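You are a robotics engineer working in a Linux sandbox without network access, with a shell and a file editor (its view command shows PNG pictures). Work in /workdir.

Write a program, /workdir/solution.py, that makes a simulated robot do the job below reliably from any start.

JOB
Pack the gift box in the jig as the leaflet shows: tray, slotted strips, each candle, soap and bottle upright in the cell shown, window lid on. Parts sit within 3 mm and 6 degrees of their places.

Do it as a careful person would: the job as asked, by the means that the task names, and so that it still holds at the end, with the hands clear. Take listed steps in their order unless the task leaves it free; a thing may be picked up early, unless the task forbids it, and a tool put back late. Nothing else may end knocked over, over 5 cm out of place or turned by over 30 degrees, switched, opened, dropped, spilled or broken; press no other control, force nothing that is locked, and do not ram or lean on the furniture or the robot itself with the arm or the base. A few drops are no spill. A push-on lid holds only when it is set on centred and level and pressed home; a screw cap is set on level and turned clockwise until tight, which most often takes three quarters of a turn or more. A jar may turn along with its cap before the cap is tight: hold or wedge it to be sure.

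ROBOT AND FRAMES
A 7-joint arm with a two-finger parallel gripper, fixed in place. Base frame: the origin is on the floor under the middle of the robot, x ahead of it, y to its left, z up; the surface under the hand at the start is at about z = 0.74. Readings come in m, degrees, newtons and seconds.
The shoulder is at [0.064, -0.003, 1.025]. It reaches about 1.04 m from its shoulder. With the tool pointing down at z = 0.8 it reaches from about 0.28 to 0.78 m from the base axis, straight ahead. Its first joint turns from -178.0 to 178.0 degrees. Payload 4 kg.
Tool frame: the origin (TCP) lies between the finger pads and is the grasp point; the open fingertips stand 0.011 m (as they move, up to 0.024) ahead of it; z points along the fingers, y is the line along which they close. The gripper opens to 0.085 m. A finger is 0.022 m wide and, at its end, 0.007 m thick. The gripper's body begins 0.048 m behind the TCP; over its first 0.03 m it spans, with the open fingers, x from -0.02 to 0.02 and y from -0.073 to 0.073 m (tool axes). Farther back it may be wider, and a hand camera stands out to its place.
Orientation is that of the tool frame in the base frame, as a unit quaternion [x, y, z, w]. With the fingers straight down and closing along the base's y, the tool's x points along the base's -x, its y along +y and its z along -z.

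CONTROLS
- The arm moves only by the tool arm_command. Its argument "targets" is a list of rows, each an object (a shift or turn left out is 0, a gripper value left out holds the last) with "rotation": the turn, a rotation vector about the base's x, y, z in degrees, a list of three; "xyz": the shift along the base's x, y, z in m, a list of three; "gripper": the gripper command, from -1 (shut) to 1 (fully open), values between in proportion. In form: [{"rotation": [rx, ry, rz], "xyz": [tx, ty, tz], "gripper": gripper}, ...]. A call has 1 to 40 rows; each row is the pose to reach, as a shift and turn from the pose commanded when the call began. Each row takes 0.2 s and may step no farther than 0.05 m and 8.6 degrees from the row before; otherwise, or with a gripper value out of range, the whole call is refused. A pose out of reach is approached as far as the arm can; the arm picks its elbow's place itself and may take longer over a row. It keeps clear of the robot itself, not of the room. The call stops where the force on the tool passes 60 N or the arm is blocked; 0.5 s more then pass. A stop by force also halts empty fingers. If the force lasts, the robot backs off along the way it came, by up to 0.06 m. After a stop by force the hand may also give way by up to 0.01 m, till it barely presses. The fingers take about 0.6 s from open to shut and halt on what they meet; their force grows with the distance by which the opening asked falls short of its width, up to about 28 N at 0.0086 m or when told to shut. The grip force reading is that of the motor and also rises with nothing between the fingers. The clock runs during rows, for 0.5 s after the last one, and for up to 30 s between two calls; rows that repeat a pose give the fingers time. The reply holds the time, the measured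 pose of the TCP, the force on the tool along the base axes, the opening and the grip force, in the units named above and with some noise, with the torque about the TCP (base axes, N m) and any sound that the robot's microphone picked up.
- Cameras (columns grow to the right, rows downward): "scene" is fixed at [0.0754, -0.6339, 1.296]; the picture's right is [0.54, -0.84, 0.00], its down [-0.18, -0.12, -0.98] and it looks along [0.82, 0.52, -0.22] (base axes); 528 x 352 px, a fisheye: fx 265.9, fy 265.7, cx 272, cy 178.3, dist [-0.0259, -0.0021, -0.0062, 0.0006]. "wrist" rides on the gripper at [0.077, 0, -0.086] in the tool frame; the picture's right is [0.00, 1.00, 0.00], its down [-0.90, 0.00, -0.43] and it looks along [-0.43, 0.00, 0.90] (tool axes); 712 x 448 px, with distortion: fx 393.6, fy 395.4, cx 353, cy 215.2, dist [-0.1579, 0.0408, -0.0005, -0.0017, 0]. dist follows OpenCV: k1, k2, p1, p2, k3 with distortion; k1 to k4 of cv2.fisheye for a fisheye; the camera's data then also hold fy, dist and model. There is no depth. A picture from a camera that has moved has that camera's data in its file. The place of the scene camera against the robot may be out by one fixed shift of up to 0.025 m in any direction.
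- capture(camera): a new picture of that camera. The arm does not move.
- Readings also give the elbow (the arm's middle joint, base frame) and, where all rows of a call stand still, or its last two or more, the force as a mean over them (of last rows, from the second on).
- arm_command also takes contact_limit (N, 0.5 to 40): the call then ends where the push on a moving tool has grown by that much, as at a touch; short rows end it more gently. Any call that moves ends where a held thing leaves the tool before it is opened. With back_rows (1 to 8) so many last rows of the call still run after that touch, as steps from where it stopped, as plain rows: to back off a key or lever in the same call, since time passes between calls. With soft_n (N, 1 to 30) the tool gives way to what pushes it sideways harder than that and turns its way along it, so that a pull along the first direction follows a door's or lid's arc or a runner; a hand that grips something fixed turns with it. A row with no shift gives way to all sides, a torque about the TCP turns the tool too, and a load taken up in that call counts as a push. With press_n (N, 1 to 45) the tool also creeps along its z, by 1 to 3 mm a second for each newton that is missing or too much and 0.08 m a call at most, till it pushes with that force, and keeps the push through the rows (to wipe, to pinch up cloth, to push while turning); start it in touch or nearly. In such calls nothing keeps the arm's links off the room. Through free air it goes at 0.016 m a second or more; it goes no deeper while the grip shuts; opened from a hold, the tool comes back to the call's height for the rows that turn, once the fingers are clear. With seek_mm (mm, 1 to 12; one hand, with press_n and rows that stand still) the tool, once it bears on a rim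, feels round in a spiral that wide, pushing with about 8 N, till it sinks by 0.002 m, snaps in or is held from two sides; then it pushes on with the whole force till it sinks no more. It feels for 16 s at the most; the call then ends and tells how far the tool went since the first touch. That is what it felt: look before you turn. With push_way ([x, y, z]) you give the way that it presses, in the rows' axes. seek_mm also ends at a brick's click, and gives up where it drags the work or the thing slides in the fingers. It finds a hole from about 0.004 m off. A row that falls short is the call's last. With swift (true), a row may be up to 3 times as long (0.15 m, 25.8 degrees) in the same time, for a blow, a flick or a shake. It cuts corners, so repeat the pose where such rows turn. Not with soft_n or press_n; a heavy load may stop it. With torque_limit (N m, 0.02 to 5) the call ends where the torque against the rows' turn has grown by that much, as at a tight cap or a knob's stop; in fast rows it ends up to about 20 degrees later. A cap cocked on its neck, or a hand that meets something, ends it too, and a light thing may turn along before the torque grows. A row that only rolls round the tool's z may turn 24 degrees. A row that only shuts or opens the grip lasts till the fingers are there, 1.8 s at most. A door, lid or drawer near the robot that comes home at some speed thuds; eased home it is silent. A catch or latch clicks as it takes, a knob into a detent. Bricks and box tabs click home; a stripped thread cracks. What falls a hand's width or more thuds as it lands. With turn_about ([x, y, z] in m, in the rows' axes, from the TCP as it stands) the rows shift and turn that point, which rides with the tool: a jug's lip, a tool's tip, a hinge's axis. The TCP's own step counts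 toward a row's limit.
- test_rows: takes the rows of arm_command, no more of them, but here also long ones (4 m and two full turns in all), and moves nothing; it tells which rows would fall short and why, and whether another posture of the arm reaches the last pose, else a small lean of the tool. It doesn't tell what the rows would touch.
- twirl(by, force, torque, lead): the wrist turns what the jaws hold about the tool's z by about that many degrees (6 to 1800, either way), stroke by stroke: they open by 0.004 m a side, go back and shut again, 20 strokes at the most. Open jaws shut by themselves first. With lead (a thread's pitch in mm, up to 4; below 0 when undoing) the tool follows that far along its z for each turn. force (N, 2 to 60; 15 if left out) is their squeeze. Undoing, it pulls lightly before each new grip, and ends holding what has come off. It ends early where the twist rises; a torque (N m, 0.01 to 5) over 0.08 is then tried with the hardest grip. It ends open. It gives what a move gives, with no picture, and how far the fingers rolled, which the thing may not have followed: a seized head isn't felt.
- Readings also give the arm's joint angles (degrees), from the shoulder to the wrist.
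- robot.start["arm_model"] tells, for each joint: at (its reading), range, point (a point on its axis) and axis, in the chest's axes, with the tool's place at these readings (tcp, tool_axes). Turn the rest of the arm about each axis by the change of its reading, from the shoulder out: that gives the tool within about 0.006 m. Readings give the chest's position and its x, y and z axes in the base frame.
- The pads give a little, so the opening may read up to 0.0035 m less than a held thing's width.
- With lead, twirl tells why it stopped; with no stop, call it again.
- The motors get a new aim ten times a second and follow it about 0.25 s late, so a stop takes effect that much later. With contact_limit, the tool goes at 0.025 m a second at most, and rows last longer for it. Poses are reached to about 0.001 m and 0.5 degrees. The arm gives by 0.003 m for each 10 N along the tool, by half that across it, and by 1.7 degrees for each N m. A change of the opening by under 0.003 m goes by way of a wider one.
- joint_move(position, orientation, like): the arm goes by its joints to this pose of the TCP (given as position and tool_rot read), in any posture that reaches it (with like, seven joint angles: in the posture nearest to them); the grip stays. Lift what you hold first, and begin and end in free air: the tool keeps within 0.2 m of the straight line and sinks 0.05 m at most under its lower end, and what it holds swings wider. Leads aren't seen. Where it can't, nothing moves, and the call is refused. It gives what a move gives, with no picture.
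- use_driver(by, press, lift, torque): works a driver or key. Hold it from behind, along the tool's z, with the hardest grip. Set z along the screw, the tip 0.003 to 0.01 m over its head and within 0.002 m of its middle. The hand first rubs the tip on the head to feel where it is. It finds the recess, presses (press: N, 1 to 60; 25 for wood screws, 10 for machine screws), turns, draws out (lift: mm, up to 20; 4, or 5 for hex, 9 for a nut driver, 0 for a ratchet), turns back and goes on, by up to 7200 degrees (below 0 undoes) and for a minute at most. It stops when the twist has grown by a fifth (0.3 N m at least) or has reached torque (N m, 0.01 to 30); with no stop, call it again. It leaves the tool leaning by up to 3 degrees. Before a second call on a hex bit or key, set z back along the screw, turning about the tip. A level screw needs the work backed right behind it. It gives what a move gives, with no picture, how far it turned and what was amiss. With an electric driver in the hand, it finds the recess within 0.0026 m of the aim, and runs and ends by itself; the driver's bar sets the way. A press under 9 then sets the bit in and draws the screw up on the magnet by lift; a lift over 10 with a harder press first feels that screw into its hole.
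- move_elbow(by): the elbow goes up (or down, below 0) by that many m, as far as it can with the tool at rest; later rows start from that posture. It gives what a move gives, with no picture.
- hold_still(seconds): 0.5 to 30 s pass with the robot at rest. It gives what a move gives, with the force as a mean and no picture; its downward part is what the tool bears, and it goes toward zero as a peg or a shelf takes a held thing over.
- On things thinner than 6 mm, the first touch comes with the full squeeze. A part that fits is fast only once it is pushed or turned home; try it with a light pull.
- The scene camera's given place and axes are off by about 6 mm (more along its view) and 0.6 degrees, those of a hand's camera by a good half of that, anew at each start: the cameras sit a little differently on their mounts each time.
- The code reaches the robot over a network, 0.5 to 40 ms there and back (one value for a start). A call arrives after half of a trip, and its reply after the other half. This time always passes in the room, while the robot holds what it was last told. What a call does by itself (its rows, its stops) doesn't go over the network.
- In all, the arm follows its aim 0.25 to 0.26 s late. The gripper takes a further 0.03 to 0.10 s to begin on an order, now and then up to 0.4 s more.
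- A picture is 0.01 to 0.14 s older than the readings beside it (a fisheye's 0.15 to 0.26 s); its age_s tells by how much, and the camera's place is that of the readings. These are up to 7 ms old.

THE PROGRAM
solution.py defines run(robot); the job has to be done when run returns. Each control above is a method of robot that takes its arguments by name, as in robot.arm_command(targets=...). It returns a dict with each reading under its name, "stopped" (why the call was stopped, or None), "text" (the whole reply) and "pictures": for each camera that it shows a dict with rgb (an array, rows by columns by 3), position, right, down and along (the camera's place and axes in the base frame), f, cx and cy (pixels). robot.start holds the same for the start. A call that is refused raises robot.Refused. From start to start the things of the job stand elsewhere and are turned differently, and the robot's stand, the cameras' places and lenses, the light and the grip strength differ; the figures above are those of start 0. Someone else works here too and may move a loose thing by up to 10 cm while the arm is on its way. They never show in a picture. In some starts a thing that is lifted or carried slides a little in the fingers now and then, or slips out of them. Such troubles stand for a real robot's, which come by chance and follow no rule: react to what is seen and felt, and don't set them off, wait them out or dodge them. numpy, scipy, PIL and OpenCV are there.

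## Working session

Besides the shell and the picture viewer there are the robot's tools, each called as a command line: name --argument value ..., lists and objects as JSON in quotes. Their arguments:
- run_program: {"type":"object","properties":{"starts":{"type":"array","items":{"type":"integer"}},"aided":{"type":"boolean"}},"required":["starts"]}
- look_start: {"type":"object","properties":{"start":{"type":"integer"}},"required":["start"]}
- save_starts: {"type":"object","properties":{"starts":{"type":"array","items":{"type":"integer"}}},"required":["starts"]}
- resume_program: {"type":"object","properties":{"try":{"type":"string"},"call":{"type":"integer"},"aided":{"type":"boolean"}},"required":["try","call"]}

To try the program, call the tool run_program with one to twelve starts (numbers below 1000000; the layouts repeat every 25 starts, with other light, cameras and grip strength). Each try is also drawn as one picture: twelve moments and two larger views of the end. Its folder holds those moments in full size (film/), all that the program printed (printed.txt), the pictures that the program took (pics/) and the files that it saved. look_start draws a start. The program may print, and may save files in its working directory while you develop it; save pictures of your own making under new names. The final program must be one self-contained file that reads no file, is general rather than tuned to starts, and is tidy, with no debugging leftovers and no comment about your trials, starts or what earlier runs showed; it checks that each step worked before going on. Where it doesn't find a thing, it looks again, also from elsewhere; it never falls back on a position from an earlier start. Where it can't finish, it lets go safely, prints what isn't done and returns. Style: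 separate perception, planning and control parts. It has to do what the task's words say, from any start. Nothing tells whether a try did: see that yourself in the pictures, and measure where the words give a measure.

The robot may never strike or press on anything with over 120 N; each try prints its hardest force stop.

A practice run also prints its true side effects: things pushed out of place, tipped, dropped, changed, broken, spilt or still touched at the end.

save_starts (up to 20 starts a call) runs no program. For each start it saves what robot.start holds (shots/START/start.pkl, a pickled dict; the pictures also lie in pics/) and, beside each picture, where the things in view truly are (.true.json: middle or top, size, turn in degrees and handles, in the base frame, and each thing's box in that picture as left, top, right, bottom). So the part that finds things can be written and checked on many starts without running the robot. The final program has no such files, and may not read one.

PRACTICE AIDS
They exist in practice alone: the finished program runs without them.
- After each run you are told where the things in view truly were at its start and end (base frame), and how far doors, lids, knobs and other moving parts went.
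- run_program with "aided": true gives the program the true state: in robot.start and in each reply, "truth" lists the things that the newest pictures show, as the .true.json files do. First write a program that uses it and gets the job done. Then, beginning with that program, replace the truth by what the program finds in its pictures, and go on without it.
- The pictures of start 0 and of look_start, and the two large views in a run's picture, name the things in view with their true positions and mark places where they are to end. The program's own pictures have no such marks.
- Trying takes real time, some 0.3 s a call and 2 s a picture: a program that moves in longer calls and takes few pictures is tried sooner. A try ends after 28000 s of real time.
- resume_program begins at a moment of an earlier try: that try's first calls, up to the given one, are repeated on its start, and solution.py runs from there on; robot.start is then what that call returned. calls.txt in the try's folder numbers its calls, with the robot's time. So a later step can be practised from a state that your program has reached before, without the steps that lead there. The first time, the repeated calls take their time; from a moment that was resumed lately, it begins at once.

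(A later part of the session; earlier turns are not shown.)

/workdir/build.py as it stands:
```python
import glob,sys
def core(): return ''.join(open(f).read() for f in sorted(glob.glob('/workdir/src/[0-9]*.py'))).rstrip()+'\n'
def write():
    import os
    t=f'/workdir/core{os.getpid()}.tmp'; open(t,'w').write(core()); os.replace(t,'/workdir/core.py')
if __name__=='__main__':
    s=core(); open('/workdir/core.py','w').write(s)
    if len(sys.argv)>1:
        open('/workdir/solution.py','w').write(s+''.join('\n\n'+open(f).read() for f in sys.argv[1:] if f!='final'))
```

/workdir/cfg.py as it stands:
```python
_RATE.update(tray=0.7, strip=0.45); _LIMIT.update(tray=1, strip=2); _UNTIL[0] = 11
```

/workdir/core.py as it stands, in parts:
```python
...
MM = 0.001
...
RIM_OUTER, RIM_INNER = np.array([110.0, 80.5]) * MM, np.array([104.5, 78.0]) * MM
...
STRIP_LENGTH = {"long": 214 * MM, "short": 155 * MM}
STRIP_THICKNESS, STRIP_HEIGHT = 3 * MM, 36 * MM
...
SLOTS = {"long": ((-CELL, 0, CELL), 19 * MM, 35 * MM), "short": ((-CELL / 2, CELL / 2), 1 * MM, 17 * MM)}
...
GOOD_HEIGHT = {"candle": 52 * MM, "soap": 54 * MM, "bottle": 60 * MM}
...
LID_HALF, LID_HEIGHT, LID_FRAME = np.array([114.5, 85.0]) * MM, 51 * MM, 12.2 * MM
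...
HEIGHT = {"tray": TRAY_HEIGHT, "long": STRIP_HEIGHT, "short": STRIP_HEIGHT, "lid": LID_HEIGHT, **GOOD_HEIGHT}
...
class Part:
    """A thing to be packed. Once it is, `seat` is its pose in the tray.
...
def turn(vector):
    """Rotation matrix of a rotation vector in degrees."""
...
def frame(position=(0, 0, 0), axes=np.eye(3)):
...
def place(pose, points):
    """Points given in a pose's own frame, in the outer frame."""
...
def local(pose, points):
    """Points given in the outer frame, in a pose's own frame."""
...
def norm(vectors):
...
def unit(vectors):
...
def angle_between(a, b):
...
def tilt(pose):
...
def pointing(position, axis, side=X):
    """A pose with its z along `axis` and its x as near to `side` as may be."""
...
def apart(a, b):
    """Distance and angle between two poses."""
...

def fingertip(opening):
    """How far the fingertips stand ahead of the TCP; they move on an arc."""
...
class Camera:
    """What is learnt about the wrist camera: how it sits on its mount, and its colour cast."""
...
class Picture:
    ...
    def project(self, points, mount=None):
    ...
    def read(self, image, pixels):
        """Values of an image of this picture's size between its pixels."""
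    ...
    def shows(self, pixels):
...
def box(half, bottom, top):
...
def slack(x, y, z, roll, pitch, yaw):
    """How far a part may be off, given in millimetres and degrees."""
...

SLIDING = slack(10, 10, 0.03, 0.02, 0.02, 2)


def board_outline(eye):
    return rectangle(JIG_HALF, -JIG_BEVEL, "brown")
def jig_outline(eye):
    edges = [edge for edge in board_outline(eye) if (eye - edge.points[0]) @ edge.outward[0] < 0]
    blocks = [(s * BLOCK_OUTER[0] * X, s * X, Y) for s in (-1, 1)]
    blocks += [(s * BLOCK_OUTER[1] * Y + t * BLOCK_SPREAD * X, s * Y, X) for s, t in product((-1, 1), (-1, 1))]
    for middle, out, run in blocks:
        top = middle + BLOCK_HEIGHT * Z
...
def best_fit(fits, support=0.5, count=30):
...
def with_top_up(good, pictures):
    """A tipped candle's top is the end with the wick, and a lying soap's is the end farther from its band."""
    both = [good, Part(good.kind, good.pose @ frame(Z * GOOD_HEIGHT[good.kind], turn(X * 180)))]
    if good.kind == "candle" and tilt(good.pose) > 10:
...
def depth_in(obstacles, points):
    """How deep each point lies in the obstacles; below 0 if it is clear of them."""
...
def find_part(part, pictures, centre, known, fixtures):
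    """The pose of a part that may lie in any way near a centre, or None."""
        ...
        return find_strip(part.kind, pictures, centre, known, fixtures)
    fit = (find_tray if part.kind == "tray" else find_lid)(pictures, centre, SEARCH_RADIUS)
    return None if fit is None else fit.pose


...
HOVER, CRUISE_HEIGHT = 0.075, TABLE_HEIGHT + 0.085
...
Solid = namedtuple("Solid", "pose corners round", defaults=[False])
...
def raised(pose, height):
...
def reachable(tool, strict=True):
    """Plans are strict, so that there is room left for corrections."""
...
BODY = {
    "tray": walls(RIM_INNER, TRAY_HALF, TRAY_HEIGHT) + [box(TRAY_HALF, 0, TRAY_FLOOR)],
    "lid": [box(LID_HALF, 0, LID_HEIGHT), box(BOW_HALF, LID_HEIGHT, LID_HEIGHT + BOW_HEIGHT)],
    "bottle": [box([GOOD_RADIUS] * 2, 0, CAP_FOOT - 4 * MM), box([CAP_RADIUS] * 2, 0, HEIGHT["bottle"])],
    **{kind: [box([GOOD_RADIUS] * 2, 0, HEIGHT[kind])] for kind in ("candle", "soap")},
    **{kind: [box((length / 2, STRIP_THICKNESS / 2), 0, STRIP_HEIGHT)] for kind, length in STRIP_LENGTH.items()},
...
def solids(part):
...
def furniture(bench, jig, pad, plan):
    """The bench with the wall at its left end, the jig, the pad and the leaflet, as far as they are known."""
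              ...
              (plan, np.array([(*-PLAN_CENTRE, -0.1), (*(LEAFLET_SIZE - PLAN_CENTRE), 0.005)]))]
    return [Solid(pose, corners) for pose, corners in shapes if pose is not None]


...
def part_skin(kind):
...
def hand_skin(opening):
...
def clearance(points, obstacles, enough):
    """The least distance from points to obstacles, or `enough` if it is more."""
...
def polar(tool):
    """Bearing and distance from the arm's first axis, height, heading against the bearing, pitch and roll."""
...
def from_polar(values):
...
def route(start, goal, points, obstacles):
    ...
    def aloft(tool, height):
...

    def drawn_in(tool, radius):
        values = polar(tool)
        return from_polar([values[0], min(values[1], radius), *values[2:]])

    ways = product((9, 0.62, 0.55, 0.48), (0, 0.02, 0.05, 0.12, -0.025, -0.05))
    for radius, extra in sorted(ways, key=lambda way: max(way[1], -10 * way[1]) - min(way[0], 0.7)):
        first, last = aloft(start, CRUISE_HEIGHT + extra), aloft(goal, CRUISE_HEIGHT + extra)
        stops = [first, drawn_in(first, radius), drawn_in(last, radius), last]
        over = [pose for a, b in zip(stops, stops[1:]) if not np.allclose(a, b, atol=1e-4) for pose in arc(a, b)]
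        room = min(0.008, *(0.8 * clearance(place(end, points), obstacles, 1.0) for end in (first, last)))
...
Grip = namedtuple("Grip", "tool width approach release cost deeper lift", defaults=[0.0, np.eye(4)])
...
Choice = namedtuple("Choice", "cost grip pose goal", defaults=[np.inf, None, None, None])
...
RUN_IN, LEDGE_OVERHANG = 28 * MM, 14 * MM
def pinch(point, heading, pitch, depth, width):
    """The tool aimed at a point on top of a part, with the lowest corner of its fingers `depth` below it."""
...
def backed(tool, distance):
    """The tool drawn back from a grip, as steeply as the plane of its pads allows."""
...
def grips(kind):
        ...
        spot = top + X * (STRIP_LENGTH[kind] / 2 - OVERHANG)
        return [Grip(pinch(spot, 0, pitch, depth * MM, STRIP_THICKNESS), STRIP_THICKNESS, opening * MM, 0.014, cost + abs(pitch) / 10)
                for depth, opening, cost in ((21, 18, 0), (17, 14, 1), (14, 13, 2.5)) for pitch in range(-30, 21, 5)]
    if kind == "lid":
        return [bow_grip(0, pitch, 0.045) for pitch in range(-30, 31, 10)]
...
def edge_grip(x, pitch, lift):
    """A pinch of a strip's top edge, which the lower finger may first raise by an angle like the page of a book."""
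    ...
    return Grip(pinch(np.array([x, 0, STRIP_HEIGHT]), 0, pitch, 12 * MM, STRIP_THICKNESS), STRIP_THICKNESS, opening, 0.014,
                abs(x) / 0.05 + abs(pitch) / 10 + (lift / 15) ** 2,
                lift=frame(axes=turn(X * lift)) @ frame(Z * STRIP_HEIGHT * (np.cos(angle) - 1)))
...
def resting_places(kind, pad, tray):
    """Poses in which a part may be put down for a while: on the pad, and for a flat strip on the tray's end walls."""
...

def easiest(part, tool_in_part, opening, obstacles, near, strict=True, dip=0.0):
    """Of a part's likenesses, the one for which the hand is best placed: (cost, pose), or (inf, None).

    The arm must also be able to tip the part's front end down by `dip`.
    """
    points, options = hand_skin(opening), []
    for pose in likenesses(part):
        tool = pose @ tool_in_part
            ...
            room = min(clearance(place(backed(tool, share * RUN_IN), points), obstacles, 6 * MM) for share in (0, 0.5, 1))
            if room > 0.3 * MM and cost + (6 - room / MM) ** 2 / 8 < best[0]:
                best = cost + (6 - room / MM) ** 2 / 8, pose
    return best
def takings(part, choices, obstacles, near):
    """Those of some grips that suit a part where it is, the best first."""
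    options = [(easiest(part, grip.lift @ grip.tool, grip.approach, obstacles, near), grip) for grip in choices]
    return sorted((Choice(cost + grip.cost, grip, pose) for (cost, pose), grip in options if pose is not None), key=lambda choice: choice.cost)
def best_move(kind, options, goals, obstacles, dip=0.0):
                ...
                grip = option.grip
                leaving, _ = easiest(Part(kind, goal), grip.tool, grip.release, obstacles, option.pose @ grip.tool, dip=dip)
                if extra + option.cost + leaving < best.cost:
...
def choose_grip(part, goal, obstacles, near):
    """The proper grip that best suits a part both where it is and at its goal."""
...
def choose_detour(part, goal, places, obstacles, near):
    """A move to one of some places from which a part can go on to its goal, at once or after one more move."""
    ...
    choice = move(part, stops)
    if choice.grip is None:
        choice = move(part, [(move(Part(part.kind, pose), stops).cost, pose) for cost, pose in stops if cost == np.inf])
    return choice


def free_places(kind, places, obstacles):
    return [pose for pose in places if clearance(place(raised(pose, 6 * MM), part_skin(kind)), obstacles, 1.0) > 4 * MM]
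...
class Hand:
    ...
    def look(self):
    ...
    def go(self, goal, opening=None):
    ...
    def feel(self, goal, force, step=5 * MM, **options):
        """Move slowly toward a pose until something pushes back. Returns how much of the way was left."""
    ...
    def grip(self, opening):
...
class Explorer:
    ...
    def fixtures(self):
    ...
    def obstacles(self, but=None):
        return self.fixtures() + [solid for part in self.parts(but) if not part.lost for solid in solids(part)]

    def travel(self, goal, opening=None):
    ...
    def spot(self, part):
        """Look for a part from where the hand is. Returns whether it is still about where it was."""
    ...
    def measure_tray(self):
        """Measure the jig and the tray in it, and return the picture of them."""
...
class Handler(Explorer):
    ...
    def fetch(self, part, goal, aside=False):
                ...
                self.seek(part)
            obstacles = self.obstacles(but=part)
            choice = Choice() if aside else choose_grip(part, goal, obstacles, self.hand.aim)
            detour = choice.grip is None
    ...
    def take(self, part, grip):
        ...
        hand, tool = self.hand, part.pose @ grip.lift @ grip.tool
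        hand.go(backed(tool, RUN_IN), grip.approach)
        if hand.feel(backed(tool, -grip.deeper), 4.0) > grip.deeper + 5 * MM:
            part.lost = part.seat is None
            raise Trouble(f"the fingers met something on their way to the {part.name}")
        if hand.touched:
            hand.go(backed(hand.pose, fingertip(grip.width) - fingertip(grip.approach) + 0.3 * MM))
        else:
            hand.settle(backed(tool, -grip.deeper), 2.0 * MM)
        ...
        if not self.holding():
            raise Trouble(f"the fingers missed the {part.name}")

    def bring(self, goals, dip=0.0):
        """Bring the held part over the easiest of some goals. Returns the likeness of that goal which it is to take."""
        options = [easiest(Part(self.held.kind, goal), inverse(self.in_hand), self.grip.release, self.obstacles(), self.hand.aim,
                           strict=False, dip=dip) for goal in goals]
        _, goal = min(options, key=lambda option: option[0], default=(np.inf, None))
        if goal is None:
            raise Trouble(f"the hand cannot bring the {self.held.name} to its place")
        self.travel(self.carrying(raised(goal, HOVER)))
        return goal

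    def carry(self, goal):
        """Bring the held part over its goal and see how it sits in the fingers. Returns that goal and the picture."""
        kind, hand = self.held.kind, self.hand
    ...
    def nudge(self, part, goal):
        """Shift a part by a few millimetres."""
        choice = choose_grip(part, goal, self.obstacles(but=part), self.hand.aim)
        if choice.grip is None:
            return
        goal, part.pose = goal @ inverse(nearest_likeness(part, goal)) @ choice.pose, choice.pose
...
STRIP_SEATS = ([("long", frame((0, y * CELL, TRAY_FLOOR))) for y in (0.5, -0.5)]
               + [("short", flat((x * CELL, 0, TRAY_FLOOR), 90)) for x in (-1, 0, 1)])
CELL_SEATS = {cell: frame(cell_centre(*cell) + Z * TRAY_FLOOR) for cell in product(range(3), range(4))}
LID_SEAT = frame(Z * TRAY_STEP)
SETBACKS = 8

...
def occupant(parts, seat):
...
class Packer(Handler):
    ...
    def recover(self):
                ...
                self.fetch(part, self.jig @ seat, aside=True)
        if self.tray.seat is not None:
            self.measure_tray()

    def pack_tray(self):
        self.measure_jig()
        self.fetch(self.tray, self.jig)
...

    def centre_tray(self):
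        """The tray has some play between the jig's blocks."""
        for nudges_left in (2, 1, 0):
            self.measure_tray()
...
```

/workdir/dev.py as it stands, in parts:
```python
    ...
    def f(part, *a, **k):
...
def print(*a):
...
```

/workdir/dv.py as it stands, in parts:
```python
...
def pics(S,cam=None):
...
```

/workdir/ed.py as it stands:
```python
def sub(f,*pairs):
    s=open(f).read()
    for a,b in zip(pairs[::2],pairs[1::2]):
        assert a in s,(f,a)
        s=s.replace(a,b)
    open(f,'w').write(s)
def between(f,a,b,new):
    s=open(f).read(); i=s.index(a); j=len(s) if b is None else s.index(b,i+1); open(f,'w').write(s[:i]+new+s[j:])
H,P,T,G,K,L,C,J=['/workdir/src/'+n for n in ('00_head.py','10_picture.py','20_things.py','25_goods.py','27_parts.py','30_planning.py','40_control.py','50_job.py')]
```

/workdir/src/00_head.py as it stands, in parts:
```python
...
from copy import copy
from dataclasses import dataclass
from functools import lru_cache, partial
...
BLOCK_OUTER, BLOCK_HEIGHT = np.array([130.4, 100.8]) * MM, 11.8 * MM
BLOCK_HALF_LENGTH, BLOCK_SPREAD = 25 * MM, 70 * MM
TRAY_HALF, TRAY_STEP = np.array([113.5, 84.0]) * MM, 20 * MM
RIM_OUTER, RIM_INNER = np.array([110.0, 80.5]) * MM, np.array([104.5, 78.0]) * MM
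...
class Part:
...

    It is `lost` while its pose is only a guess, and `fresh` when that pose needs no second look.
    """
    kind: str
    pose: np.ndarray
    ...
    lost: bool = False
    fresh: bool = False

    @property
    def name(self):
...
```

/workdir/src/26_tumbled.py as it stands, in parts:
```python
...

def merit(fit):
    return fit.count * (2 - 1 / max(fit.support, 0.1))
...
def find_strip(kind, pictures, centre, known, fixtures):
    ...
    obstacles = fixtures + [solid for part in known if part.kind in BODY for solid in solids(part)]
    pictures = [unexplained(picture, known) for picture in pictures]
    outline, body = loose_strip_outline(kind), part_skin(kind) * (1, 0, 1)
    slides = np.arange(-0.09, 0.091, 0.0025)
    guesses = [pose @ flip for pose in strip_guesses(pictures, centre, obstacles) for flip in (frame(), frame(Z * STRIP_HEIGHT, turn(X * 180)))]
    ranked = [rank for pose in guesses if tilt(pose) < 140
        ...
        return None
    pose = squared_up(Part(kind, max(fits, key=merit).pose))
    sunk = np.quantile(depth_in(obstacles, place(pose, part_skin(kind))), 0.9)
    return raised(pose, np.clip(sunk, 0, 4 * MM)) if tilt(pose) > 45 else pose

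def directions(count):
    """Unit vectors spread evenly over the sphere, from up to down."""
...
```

View /workdir/v/a.png

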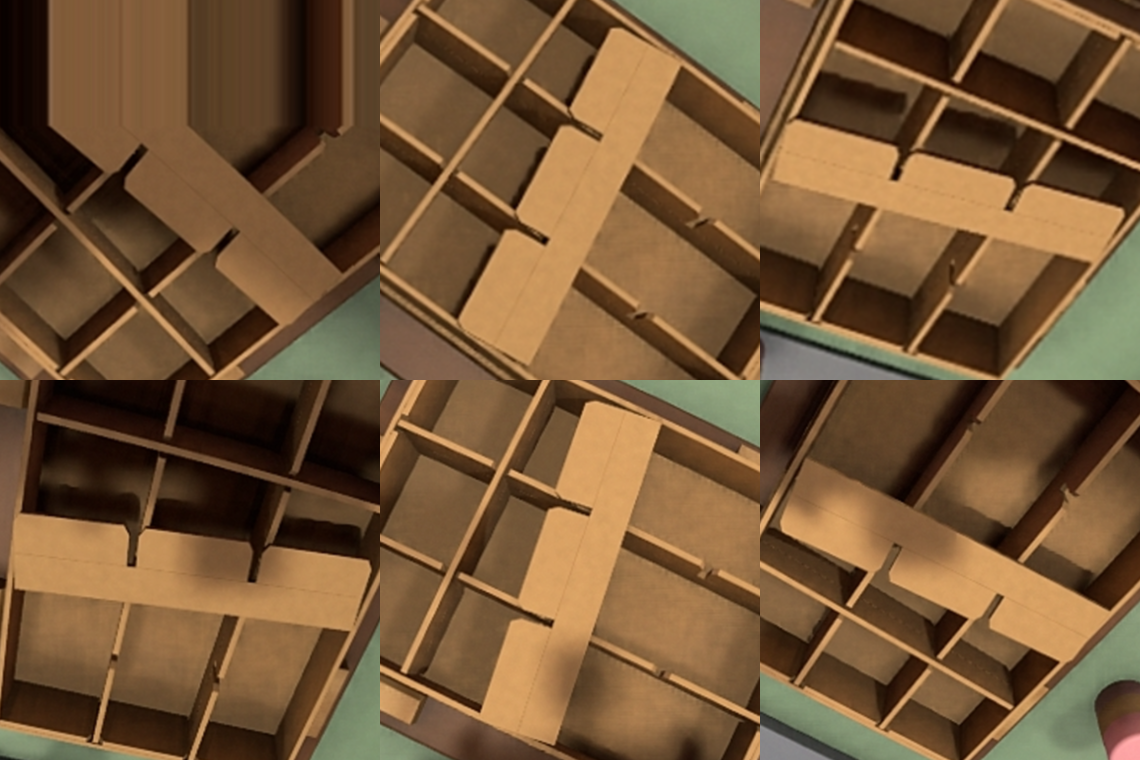

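```bash
cd /workdir && cp -r src src_v3 && python3 - <<'E'
from ed import *
U='/workdir/src/26_tumbled.py'
sub(U,'''    pictures = [unexplained(picture, known) for picture in pictures]
    outline, body = loose_strip_outline(kind), part_skin(kind) * (1, 0, 1)''','''    whole, pictures = pictures, [unexplained(picture, known) for picture in pictures]
    outline, body = loose_strip_outline(kind), part_skin(kind) * (1, 0, 1)''',
'''for flip in (frame(), frame(Z * STRIP_HEIGHT, turn(X * 180)))]''','''for flip in (frame(), upturn(kind))]''',
'''    pose = squared_up(Part(kind, max(fits, key=merit).pose))
''','''    best = max(fits, key=merit).pose
    both = [Part(kind, best @ flip) for flip in (frame(), upturn(kind))]
    pose = squared_up(max(both, key=lambda strip: slot_contrast(strip, whole) * (0.4 if tilt(strip.pose) > 135 else 1)))
''',
'''def merit(fit):''','''def slot_contrast(strip, pictures):
    """How clearly a strip's face is broken where its slots would be."""
    places, low, high = SLOTS[strip.kind]
    points = np.array([[(x + side, 0, z) for side in np.arange(-4, 5) * MM] for x in places for z in np.linspace(low, high, 9)[2:-2]])
    contrasts = [0.1]
    for picture in pictures:
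        eye, pixels = local(strip.pose, picture.eye), picture.project(place(strip.pose, points))
        if abs(eye[1]) > 0.2 * norm(eye):
            values = picture.read(picture.logs, pixels)
            ridge = np.minimum(norm(values - values[:, :1]), norm(values - values[:, -1:])).max(axis=1)
            contrasts.extend(np.minimum(ridge, 0.5)[picture.shows(pixels).all(axis=1)])
    return np.mean(contrasts)


def merit(fit):''',
'''def directions(count):''','''def corner_guesses(pictures, half, height):
    """Poses in which a corner of a box's top would lie on two edges in the pictures, the likeliest first."""
    lines = stereo_lines(pictures)
    lines = lines[norm(lines[:, 1] - lines[:, 0]) > 0.04]
    middles, ways = lines.mean(axis=1), unit(lines[:, 1] - lines[:, 0])
    first, second = np.nonzero(np.abs(ways @ ways.T) < 0.1)
    gap, up = middles[second] - middles[first], np.cross(ways[first], ways[second])
    x, y = (ways[index] * np.sum(sense * gap * ways[index], axis=1, keepdims=True) for index, sense in ((first, -1), (second, 1)))
    centres = middles[first] - x + unit(x) * half[0] + unit(y) * half[1]
    keep = (np.abs(np.sum(gap * up, axis=1)) < 6 * MM) & (np.abs(up[:, 2]) > 0.5) & (norm(x) < 2 * half[0]) & (norm(y) < 2 * half[1])
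    centres, x, y, up = centres[keep], unit(x[keep]), unit(y[keep]), (up * np.sign(up[:, 2:]))[keep]
    if not len(centres):
        return []
    corners = [centres + a * half[0] * x + b * half[1] * y for a, b in ((1, 1), (1, -1), (-1, -1), (-1, 1), (1, 1))]
    score = sum(contrast(pictures, start, end) for start, end in zip(corners, corners[1:]))
    guesses = []
    for index in np.argsort(-score):
        pose = pointing(centres[index] - unit(up[index]) * height, up[index], x[index])
        if len(guesses) < 12 and all(apart(pose, other)[0] > 6 * MM for other in guesses):
            guesses.append(pose)
    return guesses


def find_tumbled_box(kind, pictures, centre, known):
    """The pose of the tray or the lid, which may rest askew on other things, or None."""
    find, refine, half = (find_tray, refine_tray, RIM_OUTER) if kind == "tray" else (find_lid, refine_lid, LID_HALF)
    blanked = [unexplained(picture, known) for picture in pictures]
    fits = [refine(guess, pictures, 6 * MM) for guess in corner_guesses(blanked, half, HEIGHT[kind])]
    fit = best_fit([fit for fit in fits + [find(pictures, centre, SEARCH_RADIUS)] if fit], support=0.45, count=120)
    return None if fit is None else fit.pose


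def directions(count):''')
sub(G,"good.pose @ frame(Z * GOOD_HEIGHT[good.kind], turn(X * 180)))]","good.pose @ upturn(good.kind))]")
sub(H,'''def fingertip(opening):''','''def upturn(kind):
    """What turns a part upside down in its own place."""
    return frame(Z * HEIGHT[kind], turn(X * 180))


def fingertip(opening):''')
sub(K,'''    fit = (find_tray if part.kind == "tray" else find_lid)(pictures, centre, SEARCH_RADIUS)
    return None if fit is None else fit.pose
''','''    return find_tumbled_box(part.kind, pictures, centre, known)
''')
E
cat > t22.py <<'E'
"t22.py kinds maxper RUN... : rerun find_part on logged seeks"
from t11 import *
NM={'tray':'kraft tray','long':'long strip','short':'short strip','candle':'green candle','soap':'pink soap','bottle':'oil bottle','lid':'window lid'}
def seeks(runs,kinds,maxper=99):
  for run in runs:
    for d in sorted(glob.glob(f'runs/{run:03d}_start*'),key=lambda d:int(d.split('start')[1])):
        st=int(d.split('start')[1]); S=load(run,st); c=0
        for i,s in enumerate(S):
            if s.get('kind') not in kinds or c>=maxper: continue
            c+=1; z=s['state']; cam=Camera(); cam.mount,cam.cast=z['mount'],z['cast']
            P=pics(S[i-s['npic']+1:i+1],cam); f=[f for f in s['fits'] if f[3]=='find_part'][0]
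            parts=[Part(*p) for p in [z['tray'],z['lid']]+z['strips']+z['goods']]
            known=[p for p in parts if not p.lost]+[Part('jig',z['jig'])]
            yield f'{run}/{st}/{i}',s,P,f,known,furniture(z['bench'],z['jig'],z['pad'],z['plan']),z
if __name__=='__main__':
  for n,s,P,(k,g,old,_),known,fix,z in seeks(list(map(int,sys.argv[3:])),sys.argv[1].split(','),int(sys.argv[2])):
    t0=time.time(); r=find_part(Part(k,g),P,s['mid'],known,fix); dt=time.time()-t0
    T=[t for t in s['truth'] or [] if t['name']==NM[k]]
    if r is None: print(n,k,'NONE','old',old is not None,f'{dt:.0f}s',[(norm(t['centre']-s['mid'])*1000).round() for t in T]); continue
    p=Part(k,r); t=min(T,key=lambda t:norm(p.middle-t['centre'])) if T else None
    print(n,k,t and ((p.middle-t['centre'])*1000).round(1),f'tilt {tilt(r):.0f}/{t and t["tilt"]}',f'{dt:.0f}s','' if old is None else f'vs old {angle_between(r[:3,2],old[:3,2]):.0f}', *([round(slot_contrast(Part(k,r@f),P),2) for f in (frame(),upturn(k))] if k in STRIP_LENGTH else []))
E
python3 t22.py tray,lid 3 30 31 & python3 t22.py long,short 8 31 > a.log; wait; cat a.log
```

```text
30/0/101 lid None tilt 0/None 2s vs old 0
30/0/104 lid None tilt 0/None 2s vs old 0
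30/3/18 tray [0.3 0.8 0. ] tilt 0/0 2s vs old 0
30/3/21 tray [ 0.2  0.6 -0.2] tilt 0/0 2s vs old 0
30/4/80 lid None tilt 0/None 3s vs old 0
30/4/83 lid None tilt 0/None 2s vs old 0
30/5/74 lid None tilt 0/None 2s vs old 0
30/5/77 lid None tilt 0/None 2s vs old 0
31/6/18 tray [-1.3  0.6 -0.6] tilt 14/14 2s 
31/6/21 tray [-1.5  0.6 -0.5] tilt 14/14 3s 
31/6/24 tray [-1.3  0.4 -0.9] tilt 14/14 2s 
31/7/18 tray [-0.  -0.2  0.1] tilt 1/0 3s vs old 0
31/7/21 tray [ 0.2 -0.1 -0.2] tilt 0/0 3s vs old 0
31/8/18 tray [ 0.  -0.6 -0.1] tilt 13/13 3s 
31/8/21 tray [0.3 0.1 0. ] tilt 12/13 3s 
31/8/24 tray [ 0.4 -0.5  0.4] tilt 13/13 2s 
31/9/18 tray [ 0.9  0.5 -0. ] tilt 12/12 2s 
31/9/21 tray [ 0.9  0.3 -0.3] tilt 12/12 3s 
31/9/24 tray [ 0.8  0.6 -0.5] tilt 11/12 2s 
31/12/18 tray [-0.3  0.   0.3] tilt 2/2 2s vs old 0
31/12/21 tray [-0.3  0.2 -0. ] tilt 2/2 2s vs old 0
31/12/26 tray [-0.1  0.4  0.3] tilt 0/0 3s vs old 0
31/7/29 long [-2.2  5.6 -0.3] tilt 0/8 2s vs old 0 0.33 0.22
31/7/32 long [-2.1  5.4 -1.2] tilt 0/8 2s vs old 0 0.32 0.26
31/7/43 short [ 0.  -0.7 -0.6] tilt 90/90 1s vs old 0 0.49 0.02
31/7/46 short [-0.6 -0.1 -0.9] tilt 90/90 1s vs old 180 0.49 0.04
31/7/52 short [-4.5  1.1 -0.8] tilt 168/180 2s vs old 180 0.26 0.05
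31/7/55 short [-0.8  0.2 -0. ] tilt 175/180 2s vs old 175 0.48 0.16
31/10/27 short [ 0.3  0.8 -0.1] tilt 90/91 2s vs old 0 0.49 0.05
31/10/30 short [0.5 0.2 0.2] tilt 90/91 2s vs old 0 0.49 0.03
31/10/37 short [0.2 1.4 0.8] tilt 90/90 1s vs old 0 0.49 0.04
31/10/40 short [-0.   1.2  0.3] tilt 90/90 1s vs old 0 0.49 0.03
31/10/45 short [-0.   0.6  0.9] tilt 90/90 1s vs old 0 0.49 0.04
31/10/48 short [-0.1  0.4  0.6] tilt 90/90 2s vs old 0 0.49 0.03
31/10/51 short [ 0.8  1.1 -0.2] tilt 77/82 2s vs old 0 0.49 0.02
31/10/54 short [0.5 0.9 0.7] tilt 77/82 2s vs old 0 0.49 0.02
31/11/29 short [ 1.1 -0.3  0.3] tilt 81/85 1s vs old 0 0.49 0.02
31/11/32 short [ 1.   0.2 -0.7] tilt 83/85 1s vs old 0 0.49 0.03
31/11/37 short [ 1.1 -0.   2.1] tilt 95/90 2s vs old 0 0.49 0.02
31/11/40 short [0.7 0.3 0.6] tilt 90/90 2s vs old 0 0.49 0.02
31/11/43 short [ 0.6 -0.8  0.5] tilt 90/90 2s vs old 0 0.49 0.04
31/11/46 short [ 0.5 -0.7  0.6] tilt 90/90 2s vs old 0 0.49 0.03
31/11/51 short [ 1.2 -0.2  0.5] tilt 0/0 1s vs old 0 0.4 0.04
31/11/54 short [ 2. -0. -4.] tilt 0/0 2s vs old 0 0.47 0.06
31/12/36 long [ 0.  -0.3 -0.6] tilt 12/12 1s vs old 0 0.27 0.05
31/12/39 long [4.  3.1 0.1] tilt 20/12 1s vs old 0 0.24 0.13
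31/12/43 long [ 0.   0.4 -1. ] tilt 85/90 2s vs old 0 0.49 0.02
31/12/46 long [ 0.2  0.4 -1.5] tilt 90/90 2s vs old 0 0.49 0.05
31/13/21 long [ 1.6 -1.8 -6.9] tilt 12/12 1s vs old 0 0.28 0.07
31/13/24 long [-2.9  3.8 -1.5] tilt 12/12 2s vs old 0 0.25 0.11
31/13/33 long [ 0.8 -0.1 -0.6] tilt 90/90 1s vs old 0 0.49 0.02
31/13/36 long [ 0.7  0.1 -1.1] tilt 90/90 2s vs old 0 0.49 0.05
```

```bash
cd /workdir && python3 - <<'E'
from ed import *
sub(H,"from dataclasses import dataclass","from dataclasses import dataclass, field",
'''    It is `lost` while its pose is only a guess, and `fresh` when that pose needs no second look.
''','''    It is `lost` while its pose is only a guess, and `fresh` when that pose needs no second look.
    `snags` are the places at which the fingers have failed to take it.
''','''    fresh: bool = False
''','''    fresh: bool = False
    snags: list = field(default_factory=list)
''',
"BLOCK_HALF_LENGTH, BLOCK_SPREAD = 25 * MM, 70 * MM\n",'''BLOCK_HALF_LENGTH, BLOCK_WIDTH, BLOCK_SPREAD = 25 * MM, 15 * MM, 70 * MM
''')
sub(T,'''def board_outline(eye):''','''# For each of the jig's blocks, the middle of its outer side, the way out of that side and the way along it.
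BLOCKS = ([(s * BLOCK_OUTER[0] * X, s * X, Y) for s in (-1, 1)]
          + [(s * BLOCK_OUTER[1] * Y + t * BLOCK_SPREAD * X, s * Y, X) for s, t in product((-1, 1), (-1, 1))])


def board_outline(eye):''',
'''    blocks = [(s * BLOCK_OUTER[0] * X, s * X, Y) for s in (-1, 1)]
    blocks += [(s * BLOCK_OUTER[1] * Y + t * BLOCK_SPREAD * X, s * Y, X) for s, t in product((-1, 1), (-1, 1))]
    for middle, out, run in blocks:''','''    for middle, out, run in BLOCKS:''',
'''SLIDING = slack(10, 10, 0.03, 0.02, 0.02, 2)


''','''SLIDING = slack(10, 10, 0.03, 0.02, 0.02, 2)
''')
sub(L,'''    return [Solid(pose, corners) for pose, corners in shapes if pose is not None]
''','''    shapes += [(jig, np.array([middle - run * BLOCK_HALF_LENGTH, middle + run * BLOCK_HALF_LENGTH - out * BLOCK_WIDTH + Z * BLOCK_HEIGHT]))
               for middle, out, run in BLOCKS]
    return [Solid(pose, corners) for pose, corners in shapes if pose is not None]
''',
'''    def drawn_in(tool, radius):
        values = polar(tool)
        return from_polar([values[0], min(values[1], radius), *values[2:]])

    ways = product((9, 0.62, 0.55, 0.48), (0, 0.02, 0.05, 0.12, -0.025, -0.05))
    for radius, extra in sorted(ways, key=lambda way: max(way[1], -10 * way[1]) - min(way[0], 0.7)):
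        first, last = aloft(start, CRUISE_HEIGHT + extra), aloft(goal, CRUISE_HEIGHT + extra)
        stops = [first, drawn_in(first, radius), drawn_in(last, radius), last]
''','''    def drawn_in(tool, radius, slant):
        values = polar(tool)
        return from_polar([values[0], min(values[1], radius), *values[2:4], *values[4:] * slant])

    ways = product((9, 0.62, 0.55, 0.48), (0, 0.02, 0.05, 0.12, -0.025, -0.05), (1, 0))
    for radius, extra, slant in sorted(ways, key=lambda way: max(way[1], -10 * way[1]) - min(way[0], 0.7) - 0.3 * way[2]):
        first, last = aloft(start, CRUISE_HEIGHT + extra), aloft(goal, CRUISE_HEIGHT + extra)
        stops = [first, drawn_in(first, radius, slant), drawn_in(last, radius, slant), last]
''',
'''        return [Grip(pinch(spot, 0, pitch, depth * MM, STRIP_THICKNESS), STRIP_THICKNESS, opening * MM, 0.014, cost + abs(pitch) / 10)
                for depth, opening, cost in ((21, 18, 0), (17, 14, 1), (14, 13, 2.5)) for pitch in range(-30, 21, 5)]
''','''        return ([Grip(pinch(spot, 0, pitch, depth * MM, STRIP_THICKNESS), STRIP_THICKNESS, opening * MM, 0.014, cost + abs(pitch) / 10)
                 for depth, opening, cost in ((21, 18, 0), (17, 14, 1), (14, 13, 2.5)) for pitch in range(-30, 21, 5)]
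                + [edge_grip(spot[0], pitch, sense * lift) for pitch, sense, lift in product((0, -10, -20, 10), (-1, 1), (18, 25, 35))])
''',
'''                abs(x) / 0.05 + abs(pitch) / 10 + (lift / 15) ** 2,''','''                3 + abs(x) / 0.05 + abs(pitch) / 10 + (lift / 15) ** 2,''',
'''def easiest(part, tool_in_part, opening, obstacles, near, strict=True, dip=0.0):
    """Of a part's likenesses, the one for which the hand is best placed: (cost, pose), or (inf, None).

    The arm must also be able to tip the part's front end down by `dip`.
    """
    points, options = hand_skin(opening), []
''','''def easiest(part, tool_in_part, width, opening, obstacles, near, strict=True, dip=0.0):
    """Of a part's likenesses, the one for which the hand is best placed: (cost, pose), or (inf, None).

    Nothing else may get between the fingers, and the arm must be able to tip the part's front end down by `dip`.
    """
    points, options = hand_skin(opening), []
''',
'''            if room > 0.3 * MM and cost + (6 - room / MM) ** 2 / 8 < best[0]:
''','''            if room > 0.3 * MM and cost + (6 - room / MM) ** 2 / 8 < best[0] and clearance(place(tool, hand_skin(width)), obstacles, MM) > -MM:
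''',
"easiest(part, grip.lift @ grip.tool, grip.approach,","easiest(part, grip.lift @ grip.tool, grip.width, grip.approach,",
"easiest(Part(kind, goal), grip.tool, grip.release,","easiest(Part(kind, goal), grip.tool, grip.width, grip.release,",
'''def free_places(kind, places, obstacles):''','''def poke(point, headings, obstacles, near, stroke=0 * X):
    """The shut fingers with their tips at a point, with room to come down to it and to go on by a stroke, or None."""
    tools = [pinch(point, heading, pitch, 0.0, 0.0) for heading, pitch in product(headings, (0, -20, 20))]
    for tool in sorted(tools, key=lambda tool: abs(polar(tool)[3] - polar(near)[3]) - 5 * tilt(tool)):
        stages = [raised(tool, HOVER), raised(tool, 0.02), tool, shifted(tool, stroke / 2), shifted(tool, stroke)]
        if all(reachable(stage) and clearance(place(stage, hand_skin(0.0)), obstacles, MM) > 0.3 * MM for stage in stages):
            return tool
    return None


def choose_shove(part, obstacles, near, haven):
    """Where the shut fingers start, and the stroke with which they push a part to more room, rather toward a haven."""
    body = place(part.pose, part_skin(part.kind))
    low, high = body[:, 2].min(), body[:, 2].max()
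    beside = [solid for solid in obstacles if place(solid.pose, solid.corners)[:, 2].max() > low + 3 * MM]
    options = []
    for heading, length in product(range(0, 360, 30), (0.035, 0.015)):
        way = turn(Z * heading) @ X
        crowding = np.clip(1 + depth_in(beside, body + way * length) / 0.025, 0, 2).mean()
        options.append((crowding + 4 * (norm(part.middle + way * length - haven) - norm(part.middle - haven)) - 8 * length, heading, length))
    for _, heading, length in sorted(options):
        for height, aside in product((low + 2 * MM, (low + high) / 2, max(high - 8 * MM, low + 2 * MM)), (0, -0.05, 0.05)):
            lane = flat((*part.middle[:2], height), heading) @ frame(Y * aside)
            ahead = [x for x, y, z in local(lane, body) if abs(y) < 9 * MM and z > -MM]
            if ahead:
                gap = 0.013 + (high - height) / 5
                stroke = lane[:3, 0] * (gap - 0.007 + length)
                tool = poke(place(lane, X * (min(ahead) - gap)), (heading - 90, heading + 90), obstacles, near, stroke)
                if tool is not None:
                    return tool, stroke
    raise Trouble(f"there is no way to grasp or to shift the {part.name}")


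def free_places(kind, places, obstacles):''')
sub(J,'''        return self.fixtures() + [solid for part in self.parts(but) if not part.lost for solid in solids(part)]''',
'''        return self.fixtures() + [solid for part in self.parts(but) if not part.lost for solid in solids(part)]''',
'''            obstacles = self.obstacles(but=part)
            choice = Choice() if aside''','''            obstacles = self.obstacles(but=part) + part.snags
            choice = Choice() if aside''',
'''            if choice.grip is None:
                part.lost = True
                raise Trouble(f"there is no way to grasp the {part.name}")
''','''            if choice.grip is None or len(part.snags) > 2:
                self.shove(part)
                raise Trouble(f"the {part.name} could not be grasped where it was")
''',
'''        hand.go(backed(tool, RUN_IN), grip.approach)
        if hand.feel(backed(tool, -grip.deeper), 4.0) > grip.deeper + 5 * MM:
            part.lost = part.seat is None
            raise Trouble(f"the fingers met something on their way to the {part.name}")
        if hand.touched:
            hand.go(backed(hand.pose, fingertip(grip.width) - fingertip(grip.approach) + 0.3 * MM))
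''','''        tips = [(0, side * (grip.approach / 2 + 3 * MM), fingertip(grip.approach)) for side in (-1, 1)]
        part.snags += [Solid(tool @ frame(tip), box((6 * MM, 6 * MM), -6 * MM, 6 * MM)) for tip in tips]
        hand.go(backed(tool, RUN_IN), grip.approach)
        if hand.feel(backed(tool, -grip.deeper), 4.0) > grip.deeper + 5 * MM:
            part.lost = part.seat is None
            raise Trouble(f"the fingers met something on their way to the {part.name}")
        if hand.touched and grip.deeper:
            hand.go(backed(hand.pose, 2.5 * MM), grip.width + 6 * MM)
            hand.feel(backed(hand.aim, -7 * MM), 3.0, step=3.5 * MM)
        if hand.touched:
            hand.go(backed(hand.pose, fingertip(grip.width) - fingertip(hand.opening) + 0.3 * MM))
''',
'''            raise Trouble(f"the fingers missed the {part.name}")
''','''            raise Trouble(f"the fingers missed the {part.name}")
        part.snags = []

    def shove(self, part):
        """Push a part out of a place where it cannot be grasped."""
        hand, part.lost, part.snags = self.hand, True, []
        tool, stroke = choose_shove(part, self.obstacles(but=part), hand.aim, self.bench[:3, 3])
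        self.travel(raised(tool, HOVER), 0.0)
        hand.go(raised(tool, 0.025))
        hand.feel(raised(tool, -4 * MM), 2.5)
        hand.go(raised(hand.pose, 0.8 * MM))
        hand.feel(shifted(hand.aim, stroke), 4.0)
        hand.go(shifted(hand.aim, -unit(stroke) * 3 * MM))
''',
"inverse(self.in_hand), self.grip.release, self.obstacles(), self.hand.aim,\n                           strict=False","inverse(self.in_hand), self.grip.width, self.grip.release, self.obstacles(),\n                           self.hand.aim, strict=False",
"choice = choose_grip(part, goal, self.obstacles(but=part), self.hand.aim)\n        if choice.grip is None:\n            return","choice = choose_grip(part, goal, self.obstacles(but=part) + part.snags, self.hand.aim)\n        if choice.grip is None:\n            return",
'''        if self.tray.seat is not None:
            self.measure_tray()
''','''        if self.tray.seat is not None:
            self.measure_tray()
            if all(good.seat is None for good in self.goods):
                self.press_strips()
''',
'''    def centre_tray(self):
        """The tray has some play between the jig's blocks."""
''','''    def press_strips(self):
        """Press on the outer crossings, where one strip may have lifted another, and feel that they are down."""
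        for long_seat, short_seat in ((STRIP_SEATS[a][1], STRIP_SEATS[b][1]) for a, b in ((0, 2), (1, 2), (1, 4), (0, 4))):
            under, over = occupant(self.strips, long_seat), occupant(self.strips, short_seat)
            above = place(self.tray.pose, (short_seat[0, 3], long_seat[1, 3], TRAY_HEIGHT + MM))
            tool = poke(above, range(0, 360, 45), self.obstacles(), self.hand.aim) if under else None
            if tool is None:
                continue
            self.travel(raised(tool, 0.035), 0.0)
            self.hand.feel(raised(tool, -8 * MM), 10.0, step=8 * MM)
            if self.hand.pose[2, 3] > tool[2, 3] + 2 * MM:
                strip = over or under
                strip.lost, strip.seat = True, None
                raise Trouble(f"the {strip.name} stands proud")

    def centre_tray(self):
        """The tray has some play between the jig's blocks."""
        self.press_strips()
''',
"SETBACKS = 8","SETBACKS = 10")
E
grep -n 'BLOCK_WIDTH\|inner' src/00_head.py | head -3; cat > t23.py <<'E'
"plan on logged seeks"
from t22 import *
STRIP_GOAL={'long':STRIP_SEATS[0][1],'short':STRIP_SEATS[3][1]}
for n,s,P,(k,g,old,_),known,fix,z in seeks(list(map(int,sys.argv[3:])),sys.argv[1].split(','),int(sys.argv[2])):
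    if old is None or norm(P[0].eye-s['mid'])>.33: continue
    part=Part(k,old); ob=fix+[x for p in known if p.kind in BODY for x in solids(p)]; tray=z['tray'][1]; near=P[-1].tool; t0=time.time()
    goal=tray@(STRIP_GOAL[k] if k in STRIP_GOAL else LID_SEAT if k=='lid' else CELL_SEATS[1,1]) if k!='tray' else z['jig']
    d=lambda c:None if c.grip is None else f'{c.cost:.1f} w{c.grip.width*1e3:.0f}/{c.grip.approach*1e3:.0f} lift{tilt(c.grip.lift):.0f} '+('' if c.goal is None else str((local(z["jig"],c.goal[:3,3])*1e3).round())+f' t{tilt(c.goal):.0f}')
    a=choose_grip(part,goal,ob,near); b=choose_detour(part,goal,free_places(k,resting_places(k,z['pad'],tray),ob),ob,near) if a.grip is None else Choice(); t1=time.time()
    try: tool,st=choose_shove(part,ob,near,z['bench'][:3,3]); sh=f"{(local(z['jig'],place(tool,Z*fingertip(0)))*1e3).round()} {(st@z['jig'][:3,:3]*1e3).round()}"
    except Trouble: sh=None
    print(n,k,(local(z['jig'],part.middle)*1e3).round(),f'tilt {tilt(old):.0f}','|',d(a),'|',d(b),f'{t1-t0:.0f}s | shove',sh,f'{time.time()-t1:.0f}s')
E
python3 t23.py long,short 12 31
```

```text
31:BLOCK_HALF_LENGTH, BLOCK_WIDTH, BLOCK_SPREAD = 25 * MM, 15 * MM, 70 * MM
31/7/32 long [-325.  -48.    7.] tilt 0 | 2.0 w3/18 lift0 [ 0. 27.  4.] t0 | None 0s | shove [-244.  -59.   17.] [37. 21.  0.] 0s
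31/7/46 short [-3. -1. 40.] tilt 90 | None | 24.7 w36/50 lift0 [89.  1. 41.] t90 3s | shove [-31. -18.  41.] [36. 21. -0.] 0s
31/7/55 short [-323. -136.   16.] tilt 0 | 0.8 w3/18 lift0 [-0.  1.  4.] t0 | None 0s | shove [-346. -150.   -1.] [41. 24.  0.] 0s
31/10/30 short [-183.  -11.    1.] tilt 90 | None | 20.6 w36/50 lift0 [90.  1. 42.] t90 4s | shove [-207. -101.    1.] [11. 40.  0.] 0s
31/10/40 short [-78.  -6.  41.] tilt 90 | None | 19.7 w36/50 lift0 [89.  1. 42.] t90 4s | shove [-109.  -15.   42.] [40. 11. -0.] 0s
31/10/48 short [-297. -135.   -0.] tilt 90 | None | 21.8 w36/50 lift0 [88.  1. 41.] t90 4s | shove [-386. -153.   -0.] [29. 29. -0.] 0s
31/10/54 short [164.  -3.  -1.] tilt 77 | None | 23.0 w36/43 lift0 [-88.   0.  42.] t90 4s | shove [144. -96.   2.] [30. 30. -0.] 0s
31/10/61 short [153.  -1.  -2.] tilt 80 | None | 24.1 w36/50 lift0 [-88.   1.  41.] t90 4s | shove [181.  88.  -7.] [ 11. -42.  -0.] 1s
31/10/68 short [153.  -1.  -1.] tilt 81 | None | 23.2 w36/50 lift0 [-88.   1.  41.] t90 4s | shove [181.  88.  -6.] [ 11. -42.   0.] 1s
31/11/32 short [-126.  -37.   46.] tilt 83 | None | 16.1 w3/53 lift35 [-320. -185.   -2.] t0 3s | shove [-126.    7.   38.] [  0. -45.  -0.] 0s
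31/11/40 short [-319. -170.   -0.] tilt 90 | None | 20.5 w36/50 lift0 [89.  1. 41.] t90 3s | shove [-375. -203.   -0.] [36. 21. -0.] 0s
31/11/46 short [-258. -181.   -0.] tilt 90 | None | 20.5 w36/50 lift0 [89.  1. 41.] t90 3s | shove [-303. -208.   -0.] [36. 21. -0.] 0s
31/11/54 short [-322. -182.   12.] tilt 0 | 0.8 w3/18 lift0 [1. 1. 4.] t0 | None 0s | shove [-322. -164.   12.] [  0. -45.   0.] 0s
31/12/39 long [-32.  32.  43.] tilt 20 | 0.6 w3/18 lift0 [-1. 27.  4.] t0 | None 0s | shove [-62.  59.   9.] [ 40. -40.   0.] 0s
31/12/46 long [-21.  21.  24.] tilt 90 | None | 20.9 w36/50 lift0 [87. -0. 41.] t90 3s | shove [-57.  55.   9.] [ 35. -35.  -0.] 0s
31/13/24 long [-208.   15.   36.] tilt 12 | 1.4 w3/18 lift0 [ 1. 28.  4.] t0 | None 0s | shove [-265.   29.   40.] [ 47. -13.  -0.] 0s
31/13/36 long [ -2. -37.  23.] tilt 90 | None | 20.3 w36/50 lift0 [93.  1. 41.] t90 4s | shove [ 24. -61.  27.] [-32.  32.   0.] 0s
```

```bash
cd /workdir && python3 build.py && (python3 mock2.py 0 5 12 > a.log 2>&1 & python3 mock2.py 7 19 24; wait; cat a.log) && python3 build.py dev.py fault.py cfg.py
```

```text
7 ok 250 409
19 ok 249 405
24 ok 250 407
0 ok 260 425
5 ok 264 441
12 ok 250 411
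```

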